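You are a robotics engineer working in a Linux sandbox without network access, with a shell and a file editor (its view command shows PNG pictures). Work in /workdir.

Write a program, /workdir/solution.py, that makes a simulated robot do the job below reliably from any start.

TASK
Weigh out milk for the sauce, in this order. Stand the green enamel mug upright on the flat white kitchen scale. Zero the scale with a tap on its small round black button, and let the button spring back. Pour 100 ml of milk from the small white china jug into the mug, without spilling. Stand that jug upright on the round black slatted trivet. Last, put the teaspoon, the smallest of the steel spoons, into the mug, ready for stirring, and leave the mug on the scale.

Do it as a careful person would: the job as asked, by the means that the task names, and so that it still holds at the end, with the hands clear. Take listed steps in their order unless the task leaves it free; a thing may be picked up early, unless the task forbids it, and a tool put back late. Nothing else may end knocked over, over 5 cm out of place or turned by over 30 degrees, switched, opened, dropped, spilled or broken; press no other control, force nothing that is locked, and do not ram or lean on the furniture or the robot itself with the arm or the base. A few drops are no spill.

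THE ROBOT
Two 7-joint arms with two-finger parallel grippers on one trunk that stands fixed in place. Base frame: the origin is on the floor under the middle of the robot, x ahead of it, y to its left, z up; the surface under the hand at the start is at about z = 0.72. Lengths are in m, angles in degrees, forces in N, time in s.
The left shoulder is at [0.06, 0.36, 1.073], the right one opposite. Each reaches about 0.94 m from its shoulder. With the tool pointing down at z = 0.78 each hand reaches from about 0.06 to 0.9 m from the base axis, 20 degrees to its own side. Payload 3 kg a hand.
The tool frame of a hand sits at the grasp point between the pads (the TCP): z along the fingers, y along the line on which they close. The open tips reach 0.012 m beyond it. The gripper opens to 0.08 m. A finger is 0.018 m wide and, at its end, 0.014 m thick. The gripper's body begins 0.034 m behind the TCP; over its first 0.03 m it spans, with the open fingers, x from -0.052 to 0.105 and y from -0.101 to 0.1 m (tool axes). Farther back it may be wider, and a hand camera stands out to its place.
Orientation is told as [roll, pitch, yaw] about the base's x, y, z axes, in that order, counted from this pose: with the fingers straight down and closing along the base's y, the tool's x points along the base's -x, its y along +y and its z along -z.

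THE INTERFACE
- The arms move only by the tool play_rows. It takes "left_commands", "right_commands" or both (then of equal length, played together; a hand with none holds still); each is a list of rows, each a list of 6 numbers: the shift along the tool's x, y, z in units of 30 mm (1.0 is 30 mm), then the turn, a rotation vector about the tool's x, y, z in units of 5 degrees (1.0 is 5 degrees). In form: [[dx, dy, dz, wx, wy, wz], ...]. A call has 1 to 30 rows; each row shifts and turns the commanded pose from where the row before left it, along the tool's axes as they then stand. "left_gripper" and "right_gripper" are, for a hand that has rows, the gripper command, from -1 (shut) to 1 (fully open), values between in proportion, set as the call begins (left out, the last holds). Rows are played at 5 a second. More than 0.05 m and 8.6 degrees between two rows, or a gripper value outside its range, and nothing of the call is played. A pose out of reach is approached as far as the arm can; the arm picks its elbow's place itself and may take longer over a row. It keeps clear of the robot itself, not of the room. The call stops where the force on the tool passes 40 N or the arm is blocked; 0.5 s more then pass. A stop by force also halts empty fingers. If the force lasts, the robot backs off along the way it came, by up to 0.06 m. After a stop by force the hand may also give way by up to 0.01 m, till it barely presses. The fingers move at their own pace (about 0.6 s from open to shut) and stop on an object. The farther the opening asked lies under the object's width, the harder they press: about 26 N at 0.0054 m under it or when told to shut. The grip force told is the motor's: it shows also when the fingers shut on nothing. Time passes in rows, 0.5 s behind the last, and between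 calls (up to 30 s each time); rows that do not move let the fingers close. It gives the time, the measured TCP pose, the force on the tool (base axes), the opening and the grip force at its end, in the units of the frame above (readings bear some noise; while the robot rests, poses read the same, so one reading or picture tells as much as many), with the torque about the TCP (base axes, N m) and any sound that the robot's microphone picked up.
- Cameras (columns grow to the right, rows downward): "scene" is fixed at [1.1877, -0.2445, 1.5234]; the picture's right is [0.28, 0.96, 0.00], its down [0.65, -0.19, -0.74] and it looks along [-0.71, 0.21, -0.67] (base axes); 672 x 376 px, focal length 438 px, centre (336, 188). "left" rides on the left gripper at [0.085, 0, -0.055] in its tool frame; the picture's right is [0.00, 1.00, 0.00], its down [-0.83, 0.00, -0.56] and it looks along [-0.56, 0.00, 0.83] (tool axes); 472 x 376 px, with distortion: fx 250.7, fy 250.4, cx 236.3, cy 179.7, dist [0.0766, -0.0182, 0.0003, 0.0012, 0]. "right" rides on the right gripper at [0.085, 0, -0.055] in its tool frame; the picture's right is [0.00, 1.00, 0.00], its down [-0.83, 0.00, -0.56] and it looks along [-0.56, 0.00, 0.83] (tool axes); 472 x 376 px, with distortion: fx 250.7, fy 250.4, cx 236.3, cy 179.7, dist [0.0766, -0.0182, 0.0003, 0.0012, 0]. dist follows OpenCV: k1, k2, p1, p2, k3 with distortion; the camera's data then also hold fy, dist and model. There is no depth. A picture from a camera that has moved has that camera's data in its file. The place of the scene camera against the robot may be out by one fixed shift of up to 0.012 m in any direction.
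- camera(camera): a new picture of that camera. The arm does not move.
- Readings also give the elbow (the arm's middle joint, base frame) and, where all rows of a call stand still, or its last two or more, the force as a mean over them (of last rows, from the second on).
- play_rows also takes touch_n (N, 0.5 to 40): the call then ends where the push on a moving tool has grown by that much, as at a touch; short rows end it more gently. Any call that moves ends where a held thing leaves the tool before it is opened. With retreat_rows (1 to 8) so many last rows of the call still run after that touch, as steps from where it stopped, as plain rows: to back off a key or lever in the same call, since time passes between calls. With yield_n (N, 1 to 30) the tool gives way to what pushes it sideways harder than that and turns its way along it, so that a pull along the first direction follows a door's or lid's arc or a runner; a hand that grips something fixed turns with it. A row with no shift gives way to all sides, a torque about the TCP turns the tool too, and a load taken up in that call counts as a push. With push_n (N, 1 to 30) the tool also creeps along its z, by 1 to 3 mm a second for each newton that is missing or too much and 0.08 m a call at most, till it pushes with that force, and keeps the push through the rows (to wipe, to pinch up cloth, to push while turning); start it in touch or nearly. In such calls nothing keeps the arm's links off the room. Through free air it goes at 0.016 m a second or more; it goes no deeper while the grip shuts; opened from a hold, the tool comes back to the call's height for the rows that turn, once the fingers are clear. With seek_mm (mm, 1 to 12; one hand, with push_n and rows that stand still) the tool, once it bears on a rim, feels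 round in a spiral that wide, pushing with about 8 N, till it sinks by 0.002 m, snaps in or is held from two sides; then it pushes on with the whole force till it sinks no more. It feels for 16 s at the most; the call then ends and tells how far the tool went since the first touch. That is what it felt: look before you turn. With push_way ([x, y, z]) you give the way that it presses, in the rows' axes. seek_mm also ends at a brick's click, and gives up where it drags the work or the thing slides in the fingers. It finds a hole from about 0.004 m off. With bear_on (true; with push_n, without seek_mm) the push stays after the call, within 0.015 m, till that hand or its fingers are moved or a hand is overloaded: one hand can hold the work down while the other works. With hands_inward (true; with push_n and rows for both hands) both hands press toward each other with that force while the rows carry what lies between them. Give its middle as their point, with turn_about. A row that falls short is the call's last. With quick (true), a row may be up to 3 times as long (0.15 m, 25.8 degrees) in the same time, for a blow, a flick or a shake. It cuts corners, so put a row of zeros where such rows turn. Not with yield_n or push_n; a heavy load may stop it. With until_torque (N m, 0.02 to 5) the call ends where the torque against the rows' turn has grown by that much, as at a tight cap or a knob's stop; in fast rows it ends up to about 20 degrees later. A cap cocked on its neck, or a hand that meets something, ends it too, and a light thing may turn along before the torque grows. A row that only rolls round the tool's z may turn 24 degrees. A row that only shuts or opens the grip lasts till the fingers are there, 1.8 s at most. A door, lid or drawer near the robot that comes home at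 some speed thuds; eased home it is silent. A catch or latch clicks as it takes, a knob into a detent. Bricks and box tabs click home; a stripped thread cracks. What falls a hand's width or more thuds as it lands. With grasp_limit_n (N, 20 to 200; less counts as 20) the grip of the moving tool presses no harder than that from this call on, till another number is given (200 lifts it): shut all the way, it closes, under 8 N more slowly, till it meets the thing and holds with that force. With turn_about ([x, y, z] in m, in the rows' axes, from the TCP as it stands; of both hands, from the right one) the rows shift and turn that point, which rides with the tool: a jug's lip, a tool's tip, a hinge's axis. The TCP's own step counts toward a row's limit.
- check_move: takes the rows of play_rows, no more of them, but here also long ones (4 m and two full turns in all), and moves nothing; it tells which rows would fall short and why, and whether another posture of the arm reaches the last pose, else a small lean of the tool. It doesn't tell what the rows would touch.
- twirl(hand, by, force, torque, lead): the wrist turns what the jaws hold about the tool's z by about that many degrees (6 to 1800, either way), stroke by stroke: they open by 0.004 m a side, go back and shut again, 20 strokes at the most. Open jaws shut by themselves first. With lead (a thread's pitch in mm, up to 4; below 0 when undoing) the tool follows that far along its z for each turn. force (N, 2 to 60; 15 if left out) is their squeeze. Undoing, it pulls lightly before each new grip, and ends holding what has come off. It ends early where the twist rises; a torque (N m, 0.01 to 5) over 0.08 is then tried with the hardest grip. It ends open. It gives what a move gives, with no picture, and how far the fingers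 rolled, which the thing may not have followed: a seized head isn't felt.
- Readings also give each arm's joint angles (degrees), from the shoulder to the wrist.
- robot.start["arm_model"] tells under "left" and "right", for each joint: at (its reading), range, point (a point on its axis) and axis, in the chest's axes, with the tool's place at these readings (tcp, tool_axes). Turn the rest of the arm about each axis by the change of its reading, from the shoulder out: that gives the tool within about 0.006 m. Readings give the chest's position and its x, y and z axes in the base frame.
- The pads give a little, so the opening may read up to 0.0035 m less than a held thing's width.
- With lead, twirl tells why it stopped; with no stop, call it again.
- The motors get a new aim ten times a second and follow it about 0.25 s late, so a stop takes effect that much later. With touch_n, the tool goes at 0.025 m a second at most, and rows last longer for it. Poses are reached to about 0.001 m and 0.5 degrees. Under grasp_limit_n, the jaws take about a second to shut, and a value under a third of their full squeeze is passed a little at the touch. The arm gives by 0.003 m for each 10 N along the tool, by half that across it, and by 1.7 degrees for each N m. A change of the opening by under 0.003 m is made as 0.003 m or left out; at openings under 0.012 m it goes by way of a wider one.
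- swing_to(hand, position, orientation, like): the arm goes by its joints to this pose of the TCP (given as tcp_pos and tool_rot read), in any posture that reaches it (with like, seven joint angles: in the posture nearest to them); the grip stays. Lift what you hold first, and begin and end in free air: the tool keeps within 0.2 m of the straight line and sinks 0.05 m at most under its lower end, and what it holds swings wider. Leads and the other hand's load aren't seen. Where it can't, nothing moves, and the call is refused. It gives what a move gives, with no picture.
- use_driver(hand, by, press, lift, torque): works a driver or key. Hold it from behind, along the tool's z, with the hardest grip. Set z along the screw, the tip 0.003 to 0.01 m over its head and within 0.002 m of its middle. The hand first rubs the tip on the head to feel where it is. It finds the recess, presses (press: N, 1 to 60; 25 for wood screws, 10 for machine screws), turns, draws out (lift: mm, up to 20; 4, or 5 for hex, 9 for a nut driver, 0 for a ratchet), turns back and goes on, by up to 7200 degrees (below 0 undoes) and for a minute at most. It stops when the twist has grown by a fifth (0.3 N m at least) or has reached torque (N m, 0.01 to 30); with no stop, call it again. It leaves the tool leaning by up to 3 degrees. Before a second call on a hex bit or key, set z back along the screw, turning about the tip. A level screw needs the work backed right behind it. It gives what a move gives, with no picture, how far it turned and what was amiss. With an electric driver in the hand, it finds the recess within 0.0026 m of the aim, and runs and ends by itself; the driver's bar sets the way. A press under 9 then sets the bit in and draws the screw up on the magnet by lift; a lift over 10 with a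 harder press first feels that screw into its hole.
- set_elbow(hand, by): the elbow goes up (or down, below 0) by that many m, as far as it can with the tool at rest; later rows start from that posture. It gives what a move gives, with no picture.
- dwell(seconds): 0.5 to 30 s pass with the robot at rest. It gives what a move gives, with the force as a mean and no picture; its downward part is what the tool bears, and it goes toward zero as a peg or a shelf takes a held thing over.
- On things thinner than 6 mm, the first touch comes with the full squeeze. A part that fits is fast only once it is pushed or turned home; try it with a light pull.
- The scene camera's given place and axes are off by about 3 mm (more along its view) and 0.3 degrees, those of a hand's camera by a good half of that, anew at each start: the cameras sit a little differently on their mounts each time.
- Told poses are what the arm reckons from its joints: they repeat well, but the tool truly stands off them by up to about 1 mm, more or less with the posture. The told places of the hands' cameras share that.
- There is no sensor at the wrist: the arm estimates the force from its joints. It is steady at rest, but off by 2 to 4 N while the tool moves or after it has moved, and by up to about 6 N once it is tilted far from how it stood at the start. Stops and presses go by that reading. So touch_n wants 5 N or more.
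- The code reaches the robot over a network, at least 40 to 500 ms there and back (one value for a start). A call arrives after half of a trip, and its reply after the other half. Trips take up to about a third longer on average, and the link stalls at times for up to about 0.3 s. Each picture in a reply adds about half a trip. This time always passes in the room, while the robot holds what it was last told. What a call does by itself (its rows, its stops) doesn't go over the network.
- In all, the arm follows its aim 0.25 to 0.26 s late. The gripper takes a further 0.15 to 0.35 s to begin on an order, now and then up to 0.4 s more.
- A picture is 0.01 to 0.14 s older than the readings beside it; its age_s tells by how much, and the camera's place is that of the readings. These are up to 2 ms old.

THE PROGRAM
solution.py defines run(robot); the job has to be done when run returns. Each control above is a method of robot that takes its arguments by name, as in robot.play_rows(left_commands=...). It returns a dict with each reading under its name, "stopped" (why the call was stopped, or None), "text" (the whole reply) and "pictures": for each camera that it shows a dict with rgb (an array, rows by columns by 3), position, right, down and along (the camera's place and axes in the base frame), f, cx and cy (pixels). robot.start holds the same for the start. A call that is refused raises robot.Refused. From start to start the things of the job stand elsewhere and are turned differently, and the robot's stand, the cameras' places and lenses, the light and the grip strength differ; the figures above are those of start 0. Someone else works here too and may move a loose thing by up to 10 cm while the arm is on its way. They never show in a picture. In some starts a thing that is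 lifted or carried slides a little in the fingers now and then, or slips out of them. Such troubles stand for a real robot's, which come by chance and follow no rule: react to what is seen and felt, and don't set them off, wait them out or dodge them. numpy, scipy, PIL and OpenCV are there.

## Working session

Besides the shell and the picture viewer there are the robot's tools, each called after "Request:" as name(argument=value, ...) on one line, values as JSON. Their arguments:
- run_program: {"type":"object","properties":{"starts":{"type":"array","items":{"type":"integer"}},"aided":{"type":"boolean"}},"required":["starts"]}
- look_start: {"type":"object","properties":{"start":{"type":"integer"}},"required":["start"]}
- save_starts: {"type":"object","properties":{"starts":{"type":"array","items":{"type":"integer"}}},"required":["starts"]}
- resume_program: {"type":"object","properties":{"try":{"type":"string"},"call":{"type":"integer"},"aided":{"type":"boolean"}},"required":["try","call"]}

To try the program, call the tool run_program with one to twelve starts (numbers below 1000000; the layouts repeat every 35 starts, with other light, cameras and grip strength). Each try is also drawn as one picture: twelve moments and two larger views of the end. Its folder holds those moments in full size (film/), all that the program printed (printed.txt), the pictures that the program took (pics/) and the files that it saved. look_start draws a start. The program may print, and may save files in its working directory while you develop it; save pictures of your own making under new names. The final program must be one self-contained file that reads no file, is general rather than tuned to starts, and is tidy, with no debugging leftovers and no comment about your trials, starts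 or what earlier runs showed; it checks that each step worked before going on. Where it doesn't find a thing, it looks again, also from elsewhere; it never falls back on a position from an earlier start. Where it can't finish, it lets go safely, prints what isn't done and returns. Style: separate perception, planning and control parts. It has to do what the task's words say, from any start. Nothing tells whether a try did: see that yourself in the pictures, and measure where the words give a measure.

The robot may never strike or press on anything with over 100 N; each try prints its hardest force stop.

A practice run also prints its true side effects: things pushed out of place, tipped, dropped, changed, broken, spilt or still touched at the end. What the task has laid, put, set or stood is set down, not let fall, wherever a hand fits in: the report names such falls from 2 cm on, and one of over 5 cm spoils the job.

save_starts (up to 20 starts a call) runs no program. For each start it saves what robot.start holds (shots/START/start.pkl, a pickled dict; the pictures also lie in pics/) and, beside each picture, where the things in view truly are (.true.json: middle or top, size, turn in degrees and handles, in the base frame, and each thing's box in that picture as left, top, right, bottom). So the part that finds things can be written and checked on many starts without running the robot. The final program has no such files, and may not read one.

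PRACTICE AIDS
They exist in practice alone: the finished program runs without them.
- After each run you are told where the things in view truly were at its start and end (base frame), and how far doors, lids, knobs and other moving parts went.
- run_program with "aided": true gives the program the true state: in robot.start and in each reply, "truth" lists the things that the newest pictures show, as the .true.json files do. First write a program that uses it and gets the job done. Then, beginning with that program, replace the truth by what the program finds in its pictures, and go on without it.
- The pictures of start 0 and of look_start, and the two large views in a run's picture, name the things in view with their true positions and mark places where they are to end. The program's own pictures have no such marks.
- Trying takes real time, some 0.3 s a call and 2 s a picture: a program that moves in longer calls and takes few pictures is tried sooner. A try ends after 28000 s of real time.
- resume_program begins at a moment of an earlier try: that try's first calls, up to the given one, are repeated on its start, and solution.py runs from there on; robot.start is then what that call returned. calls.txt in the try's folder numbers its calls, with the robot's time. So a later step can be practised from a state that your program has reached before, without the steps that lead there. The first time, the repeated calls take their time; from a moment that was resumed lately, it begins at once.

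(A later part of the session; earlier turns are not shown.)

Request:
run_program(starts=[1082,1058,1059,1060,1061,1062,1064,1065,1066,1068,1069,1070])

```text
start 1082: the program ran to its end; ended at 399 s after 220 calls; force stops 0; side effects: none; picture: runs/054_start1082/film.png
truly, at the start (base frame, m): enamel mug middle [0.303, 0.116, 0.76], turned -108.0 degrees; kitchen scale pan top [0.643, 0.145, 0.738], turned -90.0 degrees; kitchen scale tare button middle [0.539, 0.09, 0.739], slid to -0.0 (shut 0.0, open 0.002); milk jug middle [0.295, -0.143, 0.77], turned 155.0 degrees; trivet top [0.374, -0.406, 0.738], turned 69.0 degrees; teaspoon middle [0.348, 0.259, 0.727], turned 134.0 degrees; ladle middle [0.66, 0.4, 0.764], turned 180.0 degrees; serving spoon middle [0.66, 0.3, 0.731], turned 180.0 degrees; kitchen scale middle [0.625, 0.145, 0.729], turned -90.0 degrees; utensil crock middle [0.9, 0.27, 0.8], turned 180.0 degrees; pestle middle [0.775, 0.13, 0.739], turned -85.0 degrees; groundnut bowl middle [0.575, -0.05, 0.754], turned 180.0 degrees; salt dish middle [0.685, -0.22, 0.743], turned 180.0 degrees; mortar middle [0.725, -0.075, 0.765], turned 180.0 degrees; bowl of boiled managu middle [0.655, -0.4, 0.76], turned 180.0 degrees
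truly, at the end (base frame, m): enamel mug middle [0.629, 0.157, 0.778], turned 118.0 degrees; kitchen scale pan top [0.643, 0.145, 0.738], turned -90.0 degrees; kitchen scale tare button middle [0.539, 0.09, 0.739], slid to -0.0 (shut 0.0, open 0.002); milk jug middle [0.379, -0.417, 0.788], turned -60.0 degrees; trivet top [0.374, -0.406, 0.738], turned 69.0 degrees; teaspoon middle [0.632, 0.128, 0.795], turned 78.0 degrees; trivet middle [0.374, -0.406, 0.729], turned 69.0 degrees; ladle middle [0.66, 0.4, 0.764], turned 180.0 degrees
truly, parts that move: kitchen scale tare button slides from 0 (shut) to 2 (open) mm: -0 at the start, -0 to -0 on the way, -0 at the end; dial turns from 0 (shut) to 355 (open) degrees: 0 at the start, 0 to 0 on the way, 0 at the end; front left ring knob turns from 0 (shut) to 160 (open) degrees: 0 at the start, 0 to 0 on the way, 0 at the end; back left ring knob turns from 0 (shut) to 160 (open) degrees: 0 at the start, 0 to 0 on the way, 0 at the end
Done: stand the mug on the scale
Done: zero the scale
Done: pour 100 ml of milk
Done: stand the jug on the trivet
Done: put the teaspoon into the mug
Done: see that all is in place

start 1058: the program ran to its end; ended at 434 s after 211 calls; force stops 0; side effects: none; picture: runs/054_start1058/film.png
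truly, at the start (base frame, m): enamel mug middle [0.492, 0.074, 0.76], turned 74.0 degrees; kitchen scale pan top [0.843, 0.045, 0.738], turned -90.0 degrees; kitchen scale tare button middle [0.739, -0.01, 0.739], slid to -0.0 (shut 0.0, open 0.002); milk jug middle [0.582, -0.145, 0.77], turned -112.0 degrees; trivet top [0.509, -0.458, 0.738], turned 116.0 degrees; teaspoon middle [0.555, 0.336, 0.727], turned 156.0 degrees; groundnut bowl middle [0.775, -0.15, 0.754], turned 180.0 degrees; trivet middle [0.509, -0.458, 0.729], turned 116.0 degrees; salt dish middle [0.885, -0.32, 0.743], turned 180.0 degrees; ladle middle [0.86, 0.3, 0.764], turned 180.0 degrees; mortar middle [0.925, -0.175, 0.765], turned 180.0 degrees; bowl of boiled managu middle [0.855, -0.5, 0.76], turned 180.0 degrees
truly, at the end (base frame, m): enamel mug middle [0.807, 0.069, 0.778], turned 124.0 degrees; kitchen scale pan top [0.843, 0.045, 0.738], turned -90.0 degrees; kitchen scale tare button middle [0.739, -0.01, 0.739], slid to -0.0 (shut 0.0, open 0.002); milk jug middle [0.528, -0.458, 0.788], turned 0.0 degrees; trivet top [0.509, -0.458, 0.738], turned 116.0 degrees; teaspoon middle [0.826, 0.045, 0.795], turned 140.0 degrees; trivet middle [0.509, -0.458, 0.729], turned 116.0 degrees
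truly, parts that move: kitchen scale tare button slides from 0 (shut) to 2 (open) mm: -0 at the start, -0 to -0 on the way, -0 at the end; dial turns from 0 (shut) to 355 (open) degrees: 0 at the start, 0 to 0 on the way, 0 at the end; front left ring knob turns from 0 (shut) to 160 (open) degrees: 0 at the start, 0 to 0 on the way, 0 at the end
Done: stand the mug on the scale
Done: zero the scale
Done: pour 100 ml of milk
Done: stand the jug on the trivet
Done: put the teaspoon into the mug
Done: see that all is in place

start 1059: the program ran to its end; ended at 372 s after 213 calls; force stops 0; side effects: none; picture: runs/054_start1059/film.png
truly, at the start (base frame, m): enamel mug middle [0.426, -0.058, 0.76], turned 77.0 degrees; kitchen scale pan top [0.743, 0.045, 0.738], turned -90.0 degrees; kitchen scale tare button middle [0.639, -0.01, 0.739], slid to -0.0 (shut 0.0, open 0.002); milk jug middle [0.462, -0.18, 0.77], turned 180.0 degrees; trivet top [0.391, -0.339, 0.738], turned -84.0 degrees; teaspoon middle [0.38, 0.344, 0.727], turned 127.0 degrees; groundnut bowl middle [0.675, -0.15, 0.754], turned 180.0 degrees; trivet middle [0.391, -0.339, 0.729], turned -84.0 degrees; ladle middle [0.76, 0.3, 0.764], turned 180.0 degrees
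truly, at the end (base frame, m): enamel mug middle [0.726, 0.06, 0.778], turned 121.0 degrees; kitchen scale pan top [0.743, 0.045, 0.738], turned -90.0 degrees; kitchen scale tare button middle [0.639, -0.01, 0.739], slid to -0.0 (shut 0.0, open 0.002); milk jug middle [0.405, -0.339, 0.788], turned 0.0 degrees; trivet top [0.391, -0.339, 0.738], turned -84.0 degrees; teaspoon middle [0.742, 0.034, 0.795], turned 120.0 degrees; trivet middle [0.391, -0.339, 0.729], turned -84.0 degrees
truly, parts that move: kitchen scale tare button slides from 0 (shut) to 2 (open) mm: -0 at the start, -0 to -0 on the way, -0 at the end; left table drawer slides from 0 (shut) to 320 (open) mm: 0 at the start, 0 to 0 on the way, 0 at the end; right table drawer slides from 0 (shut) to 320 (open) mm: -0 at the start, -0 to -0 on the way, -0 at the end; dial turns from 0 (shut) to 355 (open) degrees: 0 at the start, 0 to 0 on the way, 0 at the end
Done: stand the mug on the scale
Done: zero the scale
Done: pour 100 ml of milk
Done: stand the jug on the trivet
Done: put the teaspoon into the mug
Done: see that all is in place

start 1060: the program ran to its end; ended at 433 s after 226 calls; force stops 0; side effects: none; picture: runs/054_start1060/film.png
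truly, at the start (base frame, m): enamel mug middle [0.412, 0.151, 0.76], turned -144.0 degrees; kitchen scale pan top [0.643, 0.145, 0.738], turned -90.0 degrees; kitchen scale tare button middle [0.539, 0.09, 0.739], slid to -0.0 (shut 0.0, open 0.002); milk jug middle [0.407, -0.053, 0.77], turned 129.0 degrees; trivet top [0.401, -0.274, 0.738], turned 136.0 degrees; teaspoon middle [0.338, 0.5, 0.727], turned 119.0 degrees; groundnut bowl middle [0.575, -0.05, 0.754], turned 180.0 degrees; mortar middle [0.725, -0.075, 0.765], turned 180.0 degrees; ladle middle [0.66, 0.4, 0.764], turned 180.0 degrees; trivet middle [0.401, -0.274, 0.729], turned 136.0 degrees; kitchen scale middle [0.625, 0.145, 0.729], turned -90.0 degrees; salt dish middle [0.685, -0.22, 0.743], turned 180.0 degrees; serving spoon middle [0.66, 0.3, 0.731], turned 180.0 degrees
truly, at the end (base frame, m): enamel mug middle [0.63, 0.157, 0.778], turned 118.0 degrees; kitchen scale pan top [0.643, 0.145, 0.738], turned -90.0 degrees; kitchen scale tare button middle [0.539, 0.09, 0.739], slid to -0.0 (shut 0.0, open 0.002); milk jug middle [0.418, -0.274, 0.788], turned -1.0 degrees; teaspoon middle [0.645, 0.157, 0.795], turned -143.0 degrees; trivet middle [0.401, -0.274, 0.729], turned 136.0 degrees; ladle middle [0.66, 0.4, 0.764], turned 180.0 degrees
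truly, parts that move: kitchen scale tare button slides from 0 (shut) to 2 (open) mm: -0 at the start, -0 to -0 on the way, -0 at the end; dial turns from 0 (shut) to 355 (open) degrees: 0 at the start, 0 to 0 on the way, 0 at the end
Done: stand the mug on the scale
Done: zero the scale
Done: pour 100 ml of milk
Done: stand the jug on the trivet
Trying again: the spoon is not in view.
Done: put the teaspoon into the mug
Done: see that all is in place

start 1061: the program ran to its end; ended at 345 s after 199 calls; force stops 0; side effects: none; picture: runs/054_start1061/film.png
truly, at the start (base frame, m): enamel mug middle [0.307, 0.062, 0.76], turned -26.0 degrees; kitchen scale pan top [0.643, 0.095, 0.738], turned -90.0 degrees; kitchen scale tare button middle [0.539, 0.04, 0.739], slid to -0.0 (shut 0.0, open 0.002); milk jug middle [0.283, -0.307, 0.77], turned 79.0 degrees; trivet top [0.44, -0.31, 0.738], turned 180.0 degrees; teaspoon middle [0.418, 0.213, 0.727], turned -58.0 degrees; ladle middle [0.66, 0.35, 0.764], turned 180.0 degrees; serving spoon middle [0.66, 0.25, 0.731], turned 180.0 degrees; groundnut bowl middle [0.575, -0.1, 0.754], turned 180.0 degrees; kitchen scale middle [0.625, 0.095, 0.729], turned -90.0 degrees; mortar middle [0.725, -0.125, 0.765], turned 180.0 degrees; trivet middle [0.44, -0.31, 0.729], turned 180.0 degrees; salt dish middle [0.685, -0.27, 0.743], turned 180.0 degrees; utensil crock middle [0.9, 0.22, 0.8], turned 180.0 degrees; pestle middle [0.775, 0.08, 0.739], turned -85.0 degrees; bowl of boiled managu middle [0.655, -0.45, 0.76], turned 180.0 degrees
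truly, at the end (base frame, m): enamel mug middle [0.629, 0.11, 0.778], turned 117.0 degrees; kitchen scale pan top [0.643, 0.095, 0.738], turned -90.0 degrees; kitchen scale tare button middle [0.539, 0.04, 0.739], slid to -0.0 (shut 0.0, open 0.002); milk jug middle [0.455, -0.309, 0.788], turned 0.0 degrees; teaspoon middle [0.625, 0.113, 0.796], turned -61.0 degrees; trivet middle [0.44, -0.31, 0.729], turned 180.0 degrees
truly, parts that move: kitchen scale tare button slides from 0 (shut) to 2 (open) mm: -0 at the start, -0 to -0 on the way, -0 at the end; dial turns from 0 (shut) to 355 (open) degrees: 0 at the start, 0 to 0 on the way, 0 at the end
Done: stand the mug on the scale
Done: zero the scale
Done: pour 100 ml of milk
Done: stand the jug on the trivet
Done: put the teaspoon into the mug
Done: see that all is in place

start 1062: the program ran to its end; ended at 413 s after 218 calls; force stops 0; side effects: none; picture: runs/054_start1062/film.png
truly, at the start (base frame, m): enamel mug middle [0.392, 0.177, 0.76], turned 156.0 degrees; kitchen scale pan top [0.693, 0.095, 0.738], turned -90.0 degrees; kitchen scale tare button middle [0.589, 0.04, 0.739], slid to -0.0 (shut 0.0, open 0.002); milk jug middle [0.389, 0.015, 0.77], turned 42.0 degrees; trivet top [0.397, -0.405, 0.738], turned 99.0 degrees; teaspoon middle [0.426, 0.4, 0.727], turned -5.0 degrees; mortar middle [0.775, -0.125, 0.765], turned 180.0 degrees; groundnut bowl middle [0.625, -0.1, 0.754], turned 180.0 degrees; salt dish middle [0.735, -0.27, 0.743], turned 180.0 degrees; ladle middle [0.71, 0.35, 0.764], turned 180.0 degrees; serving spoon middle [0.71, 0.25, 0.731], turned 180.0 degrees; bowl of boiled managu middle [0.705, -0.45, 0.76], turned 180.0 degrees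; kitchen scale middle [0.675, 0.095, 0.729], turned -90.0 degrees; pestle middle [0.825, 0.08, 0.739], turned -85.0 degrees
truly, at the end (base frame, m): enamel mug middle [0.68, 0.112, 0.778], turned 114.0 degrees; kitchen scale pan top [0.693, 0.095, 0.738], turned -90.0 degrees; kitchen scale tare button middle [0.589, 0.04, 0.739], slid to -0.0 (shut 0.0, open 0.002); milk jug middle [0.412, -0.414, 0.788], turned -31.0 degrees; trivet top [0.397, -0.405, 0.738], turned 99.0 degrees; teaspoon middle [0.672, 0.09, 0.795], turned 40.0 degrees; trivet middle [0.397, -0.405, 0.729], turned 99.0 degrees
truly, parts that move: kitchen scale tare button slides from 0 (shut) to 2 (open) mm: -0 at the start, -0 to -0 on the way, -0 at the end; dial turns from 0 (shut) to 355 (open) degrees: 0 at the start, 0 to 0 on the way, 0 at the end
Done: stand the mug on the scale
Done: zero the scale
Done: pour 100 ml of milk
Done: stand the jug on the trivet
Done: put the teaspoon into the mug
Done: see that all is in place

start 1064: the program ran to its end; ended at 475 s after 258 calls; force stops 0; side effects: none; picture: runs/054_start1064/film.png
truly, at the start (base frame, m): enamel mug middle [0.293, 0.13, 0.76], turned 148.0 degrees; kitchen scale pan top [0.643, 0.195, 0.738], turned -90.0 degrees; kitchen scale tare button middle [0.539, 0.14, 0.739], slid to -0.0 (shut 0.0, open 0.002); milk jug middle [0.376, -0.157, 0.77], turned -107.0 degrees; trivet top [0.4, -0.387, 0.738], turned 39.0 degrees; teaspoon middle [0.389, 0.412, 0.727], turned -137.0 degrees; ladle middle [0.66, 0.45, 0.764], turned 180.0 degrees; salt dish middle [0.685, -0.17, 0.743], turned 180.0 degrees; mortar middle [0.725, -0.025, 0.765], turned 180.0 degrees; serving spoon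 middle [0.66, 0.35, 0.731], turned 180.0 degrees; groundnut bowl middle [0.575, 0.0, 0.754], turned 180.0 degrees; kitchen scale middle [0.625, 0.195, 0.729], turned -90.0 degrees; bowl of boiled managu middle [0.655, -0.35, 0.76], turned 180.0 degrees; lid middle [0.835, -0.415, 0.823], turned -100.0 degrees; pestle middle [0.775, 0.18, 0.739], turned -85.0 degrees
truly, at the end (base frame, m): enamel mug middle [0.631, 0.208, 0.778], turned 121.0 degrees; kitchen scale pan top [0.643, 0.195, 0.738], turned -90.0 degrees; kitchen scale tare button middle [0.539, 0.14, 0.739], slid to -0.0 (shut 0.0, open 0.002); milk jug middle [0.398, -0.404, 0.788], turned -90.0 degrees; trivet top [0.4, -0.387, 0.738], turned 39.0 degrees; teaspoon middle [0.65, 0.206, 0.795], turned -141.0 degrees; trivet middle [0.4, -0.387, 0.729], turned 39.0 degrees; ladle middle [0.66, 0.45, 0.764], turned 180.0 degrees; front left ring knob middle [0.567, -0.605, 0.767], turned to 0.0 degrees (shut 0.0, open 160.0)
truly, parts that move: kitchen scale tare button slides from 0 (shut) to 2 (open) mm: -0 at the start, -0 to -0 on the way, -0 at the end; front left ring knob turns from 0 (shut) to 160 (open) degrees: 0 at the start, 0 to 0 on the way, 0 at the end; dial turns from 0 (shut) to 355 (open) degrees: 0 at the start, 0 to 0 on the way, 0 at the end; back left ring knob turns from 0 (shut) to 160 (open) degrees: 0 at the start, 0 to 0 on the way, 0 at the end
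Done: stand the mug on the scale
Trying again: the scale is not in view.
Trying again: the mug is not where it was.
Done: zero the scale
Done: pour 100 ml of milk
Done: stand the jug on the trivet
Done: put the teaspoon into the mug
Done: see that all is in place

start 1065: the program ran to its end; ended at 477 s after 233 calls; force stops 0; side effects: none; picture: runs/054_start1065/film.png
truly, at the start (base frame, m): enamel mug middle [0.348, 0.216, 0.76], turned -93.0 degrees; kitchen scale pan top [0.693, 0.195, 0.738], turned -90.0 degrees; kitchen scale tare button middle [0.589, 0.14, 0.739], slid to -0.0 (shut 0.0, open 0.002); milk jug middle [0.372, -0.246, 0.77], turned -76.0 degrees; trivet top [0.484, -0.43, 0.738], turned 7.0 degrees; teaspoon middle [0.326, 0.473, 0.727], turned 82.0 degrees; ladle middle [0.71, 0.45, 0.764], turned 180.0 degrees; groundnut bowl middle [0.625, 0.0, 0.754], turned 180.0 degrees; mortar middle [0.775, -0.025, 0.765], turned 180.0 degrees; salt dish middle [0.735, -0.17, 0.743], turned 180.0 degrees; serving spoon middle [0.71, 0.35, 0.731], turned 180.0 degrees
truly, at the end (base frame, m): enamel mug middle [0.683, 0.208, 0.778], turned 118.0 degrees; kitchen scale pan top [0.693, 0.195, 0.738], turned -90.0 degrees; kitchen scale tare button middle [0.589, 0.14, 0.739], slid to -0.0 (shut 0.0, open 0.002); milk jug middle [0.502, -0.429, 0.788], turned 1.0 degrees; teaspoon middle [0.678, 0.187, 0.794], turned 40.0 degrees; trivet middle [0.484, -0.43, 0.729], turned 7.0 degrees
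truly, parts that move: kitchen scale tare button slides from 0 (shut) to 2 (open) mm: -0 at the start, -0 to -0 on the way, -0 at the end; dial turns from 0 (shut) to 355 (open) degrees: 0 at the start, 0 to 0 on the way, 0 at the end; front left ring knob turns from 0 (shut) to 160 (open) degrees: 0 at the start, 0 to 0 on the way, 0 at the end; back left ring knob turns from 0 (shut) to 160 (open) degrees: 0 at the start, 0 to 0 on the way, 0 at the end
Done: stand the mug on the scale
Done: zero the scale
Done: pour 100 ml of milk
Done: stand the jug on the trivet
Done: put the teaspoon into the mug
Done: see that all is in place

start 1066: the program ran to its end; ended at 348 s after 197 calls; force stops 0; side effects: none; picture: runs/054_start1066/film.png
truly, at the start (base frame, m): enamel mug middle [0.499, 0.316, 0.76], turned 90.0 degrees; kitchen scale pan top [0.693, 0.095, 0.738], turned -90.0 degrees; kitchen scale tare button middle [0.589, 0.04, 0.739], slid to -0.0 (shut 0.0, open 0.002); milk jug middle [0.295, -0.074, 0.77], turned 92.0 degrees; trivet top [0.432, -0.394, 0.738], turned -179.0 degrees; teaspoon middle [0.368, 0.289, 0.727], turned -83.0 degrees; ladle middle [0.71, 0.35, 0.764], turned 180.0 degrees; groundnut bowl middle [0.625, -0.1, 0.754], turned 180.0 degrees; mortar middle [0.775, -0.125, 0.765], turned 180.0 degrees; serving spoon middle [0.71, 0.25, 0.731], turned 180.0 degrees; kitchen scale middle [0.675, 0.095, 0.729], turned -90.0 degrees
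truly, at the end (base frame, m): enamel mug middle [0.679, 0.106, 0.778], turned 118.0 degrees; kitchen scale pan top [0.693, 0.095, 0.738], turned -90.0 degrees; kitchen scale tare button middle [0.589, 0.04, 0.739], slid to -0.0 (shut 0.0, open 0.002); milk jug middle [0.442, -0.384, 0.788], turned 30.0 degrees; trivet top [0.432, -0.394, 0.738], turned -179.0 degrees; teaspoon middle [0.683, 0.079, 0.794], turned 78.0 degrees; trivet middle [0.432, -0.394, 0.729], turned -179.0 degrees
truly, parts that move: kitchen scale tare button slides from 0 (shut) to 2 (open) mm: -0 at the start, -0 to -0 on the way, -0 at the end; dial turns from 0 (shut) to 355 (open) degrees: 0 at the start, 0 to 0 on the way, 0 at the end; front left ring knob turns from 0 (shut) to 160 (open) degrees: 0 at the start, 0 to 0 on the way, 0 at the end
Done: stand the mug on the scale
Done: zero the scale
Done: pour 100 ml of milk
Done: stand the jug on the trivet
Done: put the teaspoon into the mug
Done: see that all is in place

start 1068: the program ran to its end; ended at 398 s after 220 calls; force stops 0; side effects: none; picture: runs/054_start1068/film.png
truly, at the start (base frame, m): enamel mug middle [0.335, 0.112, 0.76], turned 10.0 degrees; kitchen scale pan top [0.693, 0.145, 0.738], turned -90.0 degrees; kitchen scale tare button middle [0.589, 0.09, 0.739], slid to -0.0 (shut 0.0, open 0.002); milk jug middle [0.438, -0.024, 0.77], turned 116.0 degrees; trivet top [0.393, -0.294, 0.738], turned -39.0 degrees; teaspoon middle [0.385, 0.442, 0.727], turned -26.0 degrees; groundnut bowl middle [0.625, -0.05, 0.754], turned 180.0 degrees; mortar middle [0.775, -0.075, 0.765], turned 180.0 degrees; salt dish middle [0.735, -0.22, 0.743], turned 180.0 degrees; ladle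 middle [0.71, 0.4, 0.764], turned 180.0 degrees; trivet middle [0.393, -0.294, 0.729], turned -39.0 degrees; kitchen scale middle [0.675, 0.145, 0.729], turned -90.0 degrees; serving spoon middle [0.71, 0.3, 0.731], turned 180.0 degrees; bowl of boiled managu middle [0.705, -0.4, 0.76], turned 180.0 degrees
truly, at the end (base frame, m): enamel mug middle [0.679, 0.159, 0.778], turned 121.0 degrees; kitchen scale pan top [0.693, 0.145, 0.738], turned -90.0 degrees; kitchen scale tare button middle [0.589, 0.09, 0.739], slid to -0.0 (shut 0.0, open 0.002); milk jug middle [0.398, -0.268, 0.788], turned 0.0 degrees; trivet top [0.393, -0.294, 0.738], turned -39.0 degrees; teaspoon middle [0.673, 0.142, 0.794], turned 20.0 degrees; trivet middle [0.393, -0.294, 0.729], turned -39.0 degrees
truly, parts that move: kitchen scale tare button slides from 0 (shut) to 2 (open) mm: -0 at the start, -0 to -0 on the way, -0 at the end; dial turns from 0 (shut) to 355 (open) degrees: 0 at the start, 0 to 0 on the way, 0 at the end
Trying again: the mug is not where it was.
Done: stand the mug on the scale
Done: zero the scale
Done: pour 100 ml of milk
Done: stand the jug on the trivet
Done: put the teaspoon into the mug
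Done: see that all is in place

start 1069: the program ran to its end; ended at 453 s after 253 calls; force stops 0; side effects: none; picture: runs/054_start1069/film.png
truly, at the start (base frame, m): enamel mug middle [0.53, 0.147, 0.76], turned 68.0 degrees; kitchen scale pan top [0.743, 0.145, 0.738], turned -90.0 degrees; kitchen scale tare button middle [0.639, 0.09, 0.739], slid to -0.0 (shut 0.0, open 0.002); milk jug middle [0.42, -0.051, 0.77], turned 41.0 degrees; trivet top [0.537, -0.352, 0.738], turned -175.0 degrees; teaspoon middle [0.386, 0.406, 0.727], turned -174.0 degrees; ladle middle [0.76, 0.4, 0.764], turned 180.0 degrees; groundnut bowl middle [0.675, -0.05, 0.754], turned 180.0 degrees; mortar middle [0.825, -0.075, 0.765], turned 180.0 degrees; salt dish middle [0.785, -0.22, 0.743], turned 180.0 degrees; serving spoon middle [0.76, 0.3, 0.731], turned 180.0 degrees; bowl of boiled managu middle [0.755, -0.4, 0.76], turned 180.0 degrees; trivet middle [0.537, -0.352, 0.729], turned -175.0 degrees
truly, at the end (base frame, m): enamel mug middle [0.727, 0.16, 0.778], turned 123.0 degrees; kitchen scale pan top [0.743, 0.145, 0.738], turned -90.0 degrees; kitchen scale tare button middle [0.639, 0.09, 0.739], slid to -0.0 (shut 0.0, open 0.002); milk jug middle [0.55, -0.352, 0.788], turned 0.0 degrees; trivet top [0.537, -0.352, 0.738], turned -175.0 degrees; teaspoon middle [0.747, 0.138, 0.795], turned 139.0 degrees; trivet middle [0.537, -0.352, 0.729], turned -175.0 degrees
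truly, parts that move: kitchen scale tare button slides from 0 (shut) to 2 (open) mm: -0 at the start, -0 to -0 on the way, -0 at the end; dial turns from 0 (shut) to 355 (open) degrees: 0 at the start, 0 to 0 on the way, 0 at the end; front left ring knob turns from 0 (shut) to 160 (open) degrees: 0 at the start, 0 to 0 on the way, 0 at the end; back left ring knob turns from 0 (shut) to 160 (open) degrees: 0 at the start, 0 to 0 on the way, 0 at the end
Done: stand the mug on the scale
Trying again: the mug is not in view.
Done: zero the scale
Done: pour 100 ml of milk
Done: stand the jug on the trivet
Done: put the teaspoon into the mug
Done: see that all is in place

start 1070: the program ran to its end; ended at 574 s after 266 calls; force stops 0; side effects: none; picture: runs/054_start1070/film.png
truly, at the start (base frame, m): enamel mug middle [0.415, 0.244, 0.76], turned 168.0 degrees; kitchen scale pan top [0.793, 0.095, 0.738], turned -90.0 degrees; kitchen scale tare button middle [0.689, 0.04, 0.739], slid to -0.0 (shut 0.0, open 0.002); milk jug middle [0.707, -0.256, 0.77], turned -89.0 degrees; trivet top [0.454, -0.417, 0.738], turned -3.0 degrees; teaspoon middle [0.487, 0.358, 0.727], turned 155.0 degrees; groundnut bowl middle [0.725, -0.1, 0.754], turned 180.0 degrees; ladle middle [0.81, 0.35, 0.764], turned 180.0 degrees; mortar middle [0.875, -0.125, 0.765], turned 180.0 degrees
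truly, at the end (base frame, m): enamel mug middle [0.778, 0.109, 0.778], turned 124.0 degrees; kitchen scale pan top [0.793, 0.095, 0.738], turned -90.0 degrees; kitchen scale tare button middle [0.689, 0.04, 0.739], slid to -0.0 (shut 0.0, open 0.002); milk jug middle [0.469, -0.416, 0.788], turned 0.0 degrees; trivet top [0.454, -0.417, 0.738], turned -3.0 degrees; teaspoon middle [0.798, 0.087, 0.795], turned 140.0 degrees; trivet middle [0.454, -0.417, 0.729], turned -3.0 degrees
truly, parts that move: kitchen scale tare button slides from 0 (shut) to 2 (open) mm: -0 at the start, -0 to -0 on the way, -0 at the end; dial turns from 0 (shut) to 355 (open) degrees: 0 at the start, 0 to 0 on the way, 0 at the end; front left ring knob turns from 0 (shut) to 160 (open) degrees: 0 at the start, 0 to 0 on the way, 0 at the end
Trying again: the mug is not where it was.
Done: stand the mug on the scale
Done: zero the scale
Trying again: the jug slipped out.
Done: pour 100 ml of milk
Done: stand the jug on the trivet
Done: put the teaspoon into the mug
Done: see that all is in place
```

```bash
cd /workdir/dev; OMP_NUM_THREADS=1 python t_milk.py 054_ 2>&1 | tail -14
```

```text
054_start1058 [0, 140, 0, 2, 10, 22, 35, 50, 64, 80, 91, 97, 100, 102, 103, 127]
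054_start1059 [140, 0, 3, 11, 23, 34, 47, 65, 80, 89, 95, 99, 103, 104, 128]
054_start1060 [0, 140, 0, 3, 13, 23, 36, 50, 67, 80, 91, 98, 101, 102, 128]
054_start1061 [140, 0, 2, 10, 21, 32, 46, 61, 79, 88, 94, 97, 99, 101, 102, 126]
054_start1062 [0, 140, 0, 2, 11, 23, 36, 51, 65, 81, 92, 97, 99, 100, 101, 102, 103, 124]
054_start1064 [140, 142, 140, 0, 140, 0, 3, 11, 22, 34, 49, 65, 81, 91, 96, 98, 100, 101, 103, 104, 128]
054_start1065 [140, 0, 2, 11, 23, 35, 48, 63, 79, 91, 95, 98, 101, 102, 103, 127]
054_start1066 [140, 0, 2, 11, 21, 34, 48, 64, 78, 90, 97, 100, 102, 103, 127]
054_start1068 [0, 140, 0, 2, 9, 20, 32, 46, 61, 77, 87, 93, 97, 99, 101, 125]
054_start1069 [0, 140, 0, 2, 10, 21, 33, 48, 62, 78, 89, 95, 98, 100, 101, 102, 103, 127]
054_start1070 [0, 140, 0, 2, 11, 22, 35, 50, 65, 80, 92, 97, 100, 102, 103, 127]
054_start1082 [140, 0, 2, 10, 21, 34, 48, 65, 80, 90, 95, 99, 101, 102, 126]
```

View /workdir/runs/054_start1070/film.png

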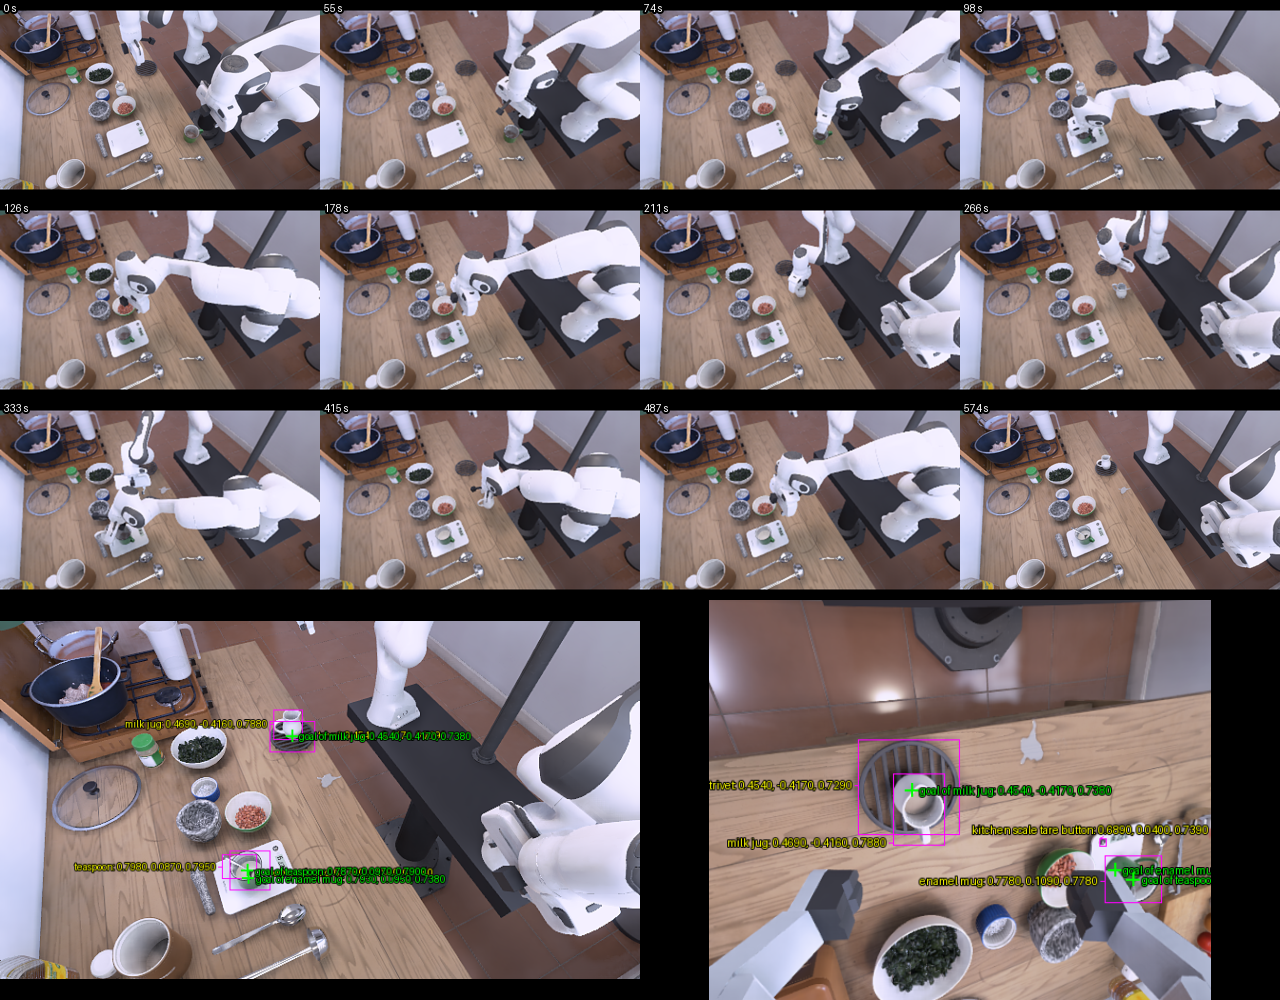

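```bash
cd /workdir; ls runs/054_start1070/film; cat runs/054_start1070/calls.txt | awk '$2>195 && $2<275' | tr '\n' ';' | cut -c1-1500; ls runs/054_start1070/pics | grep png | sed -n 25,70p | tr '\n' ' '; cat dev/v_pics.py
```

```text
00_0s.png
01_55s.png
02_74s.png
03_98s.png
04_126s.png
05_178s.png
06_211s.png
07_266s.png
08_333s.png
09_415s.png
10_487s.png
11_574s.png
73 196.3 s play_rows;74 196.7 s camera;75 200.0 s play_rows;76 200.4 s camera;77 206.4 s play_rows;78 206.7 s camera;79 208.6 s play_rows;80 208.9 s camera;81 211.1 s play_rows;82 214.1 s play_rows;83 216.2 s play_rows;84 219.4 s play_rows;85 219.8 s camera;86 223.0 s play_rows;87 225.8 s swing_to;88 229.1 s swing_to;89 232.1 s swing_to;90 233.9 s play_rows;91 234.2 s camera;92 236.7 s play_rows;93 237.1 s camera;94 240.4 s play_rows;95 242.6 s play_rows;96 243.0 s camera;97 245.7 s play_rows;98 247.5 s dwell;99 247.9 s camera;100 250.9 s play_rows;101 254.1 s play_rows;102 256.1 s play_rows;103 259.0 s swing_to;104 262.3 s swing_to;105 265.6 s swing_to;106 267.3 s play_rows;107 267.6 s camera;108 270.1 s play_rows;109 273.5 s swing_to;
080_left.png 086_right.png 089_right.png 092_right.png 094_right.png 097_right.png 099_right.png 101_right.png 107_right.png 114_left.png 117_left.png 120_left.png 123_left.png 133_right.png 138_left.png 143_left.png 145_left.png 149_left.png 151_left.png 153_left.png 157_right.png 159_left.png 160_right.png 162_left.png 163_right.png 165_left.png 166_right.png 168_left.png 169_right.png 172_left.png 173_right.png 175_left.png 176_right.png 178_left.png 179_right.png 181_left.png 182_right.png 184_left.png 185_right.png 187_left.png 188_right.png 191_left.png 192_right.png 194_left.png 195_right.png 197_left.png """v_pics.py run first last out: sheet of a try's pictures."""
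from t_milk import *
run,a,b=sys.argv[1],int(sys.argv[2]),int(sys.argv[3])
ims=[]
for f in sorted(glob.glob(f'/workdir/runs/{run}/pics/*.png')):
    n=int(os.path.basename(f).split('_')[0])
    if a<=n<=b and 'scene' not in f:
        v,h=pview(f); print(os.path.basename(f),np.round(h,3))
        ims.append(label(cv2.imread(f),os.path.basename(f)))
sheet(ims,4,f'/workdir/view/{sys.argv[4]}.png')
```

```bash
cd /workdir/dev; python v_pics.py 054_start1070 86 114 b
```

```text
086_right.png [ 0.706 -0.238  0.906  0.132  0.04  92.15 ]
089_right.png [ 0.705 -0.239  0.841  0.12   0.035 91.148]
092_right.png [ 0.706 -0.238  0.806  0.04   0.13  90.86 ]
094_right.png [ 0.705 -0.238  0.841  0.052  0.094 90.833]
097_right.png [ 0.705 -0.238  0.901  0.052  0.102 90.849]
099_right.png [  0.459  -0.121   0.841  -0.04    0.143 120.12 ]
101_right.png [  0.459  -0.121   0.831  -0.046   0.135 120.093]
107_right.png [  0.459  -0.121   0.906  -0.023   0.143 120.115]
114_left.png [ 0.458 -0.121  0.906  0.074  0.246 86.267]
```

View /workdir/view/b.png

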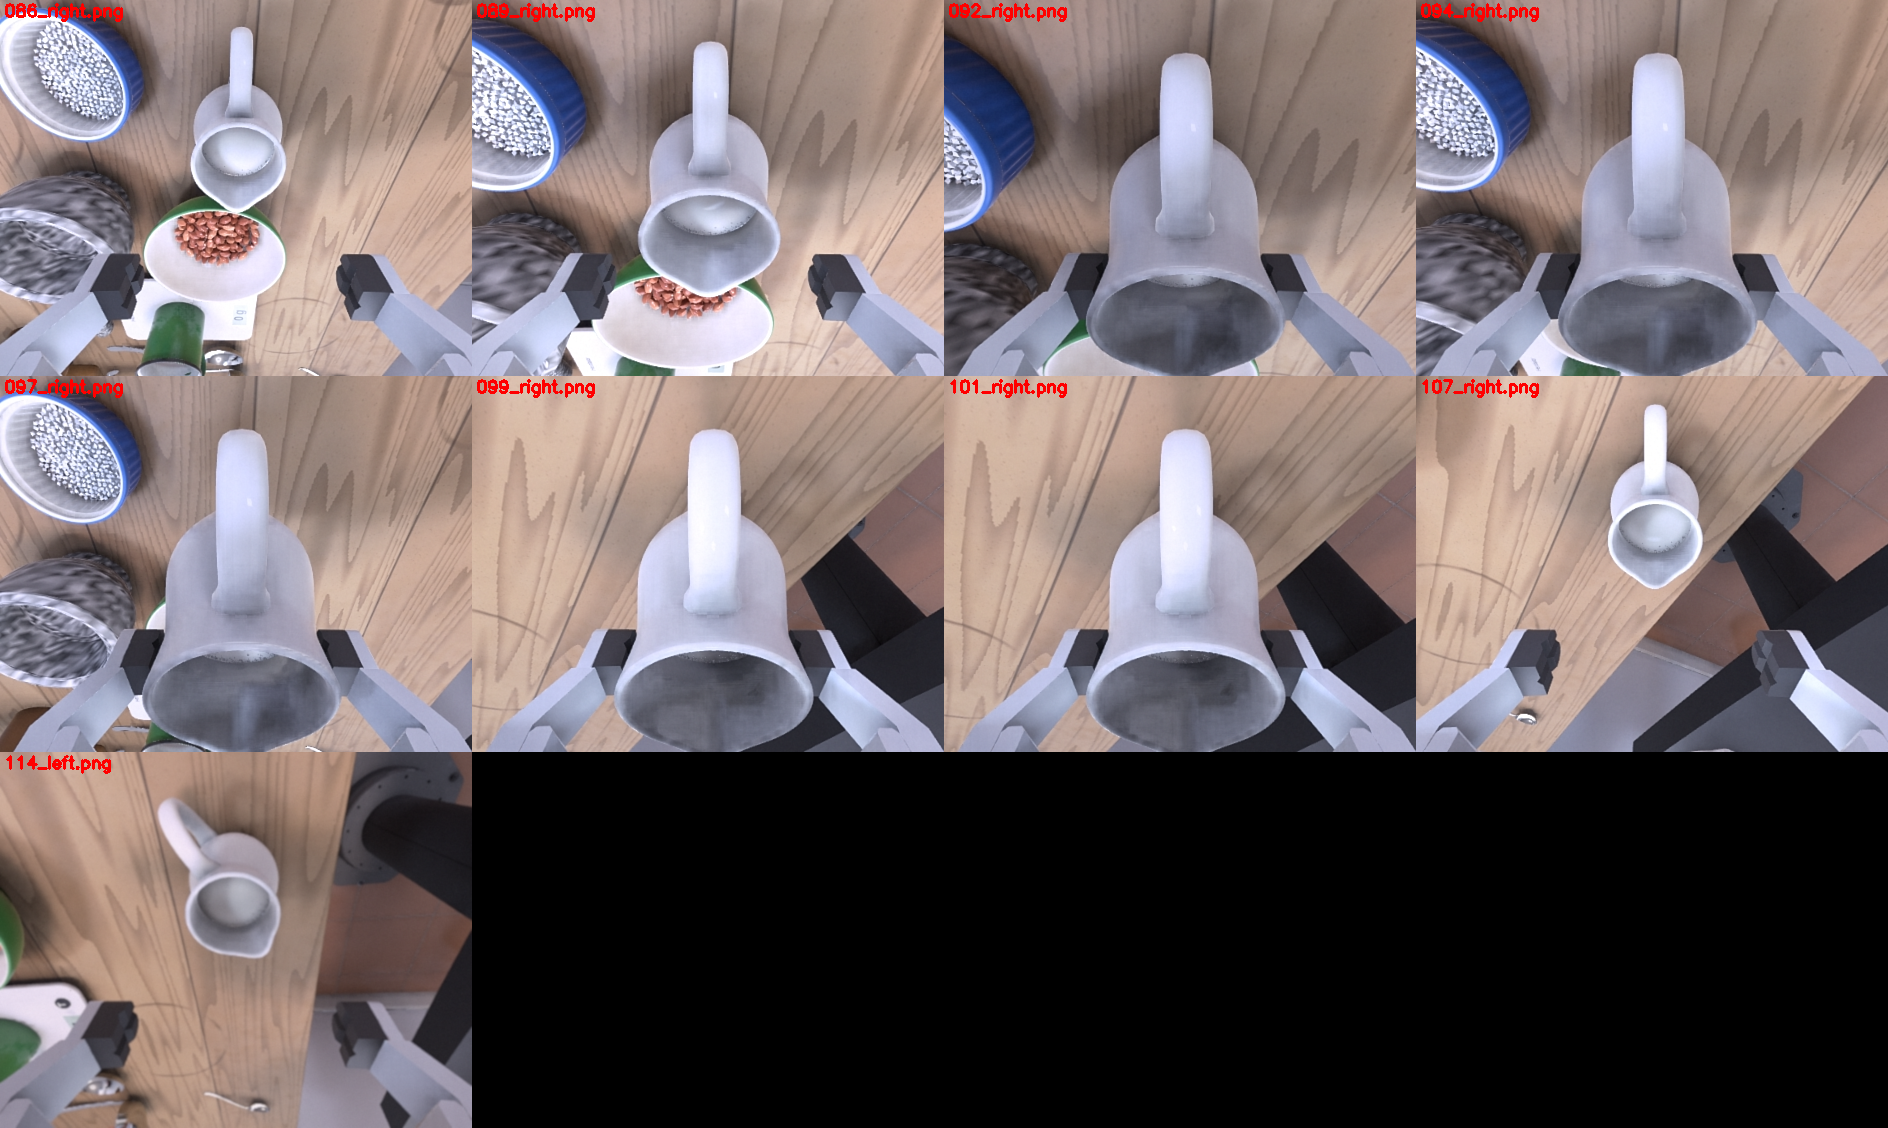

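```bash
cd /workdir/dev; python v_pics.py 054_start1070 117 151 b
```

```text
117_left.png [ 0.459 -0.12   0.842  0.103  0.164 86.797]
120_left.png [ 0.46  -0.121  0.807  0.109  0.148 86.804]
123_left.png [ 0.459 -0.121  0.842  0.023  0.218 86.738]
133_right.png [ 0.461 -0.12   0.929 -0.019 24.316 31.102]
138_left.png [  0.667   0.088   0.9     0.06  -17.965   4.269]
143_left.png [ 0.455 -0.115  0.906 -0.097  0.3   88.483]
145_left.png [ 0.456 -0.116  0.842 -0.092  0.324 88.512]
149_left.png [ 0.456 -0.116  0.807  0.006  0.329 88.996]
151_left.png [ 0.455 -0.115  0.841  0.017  0.324 89.01 ]
```

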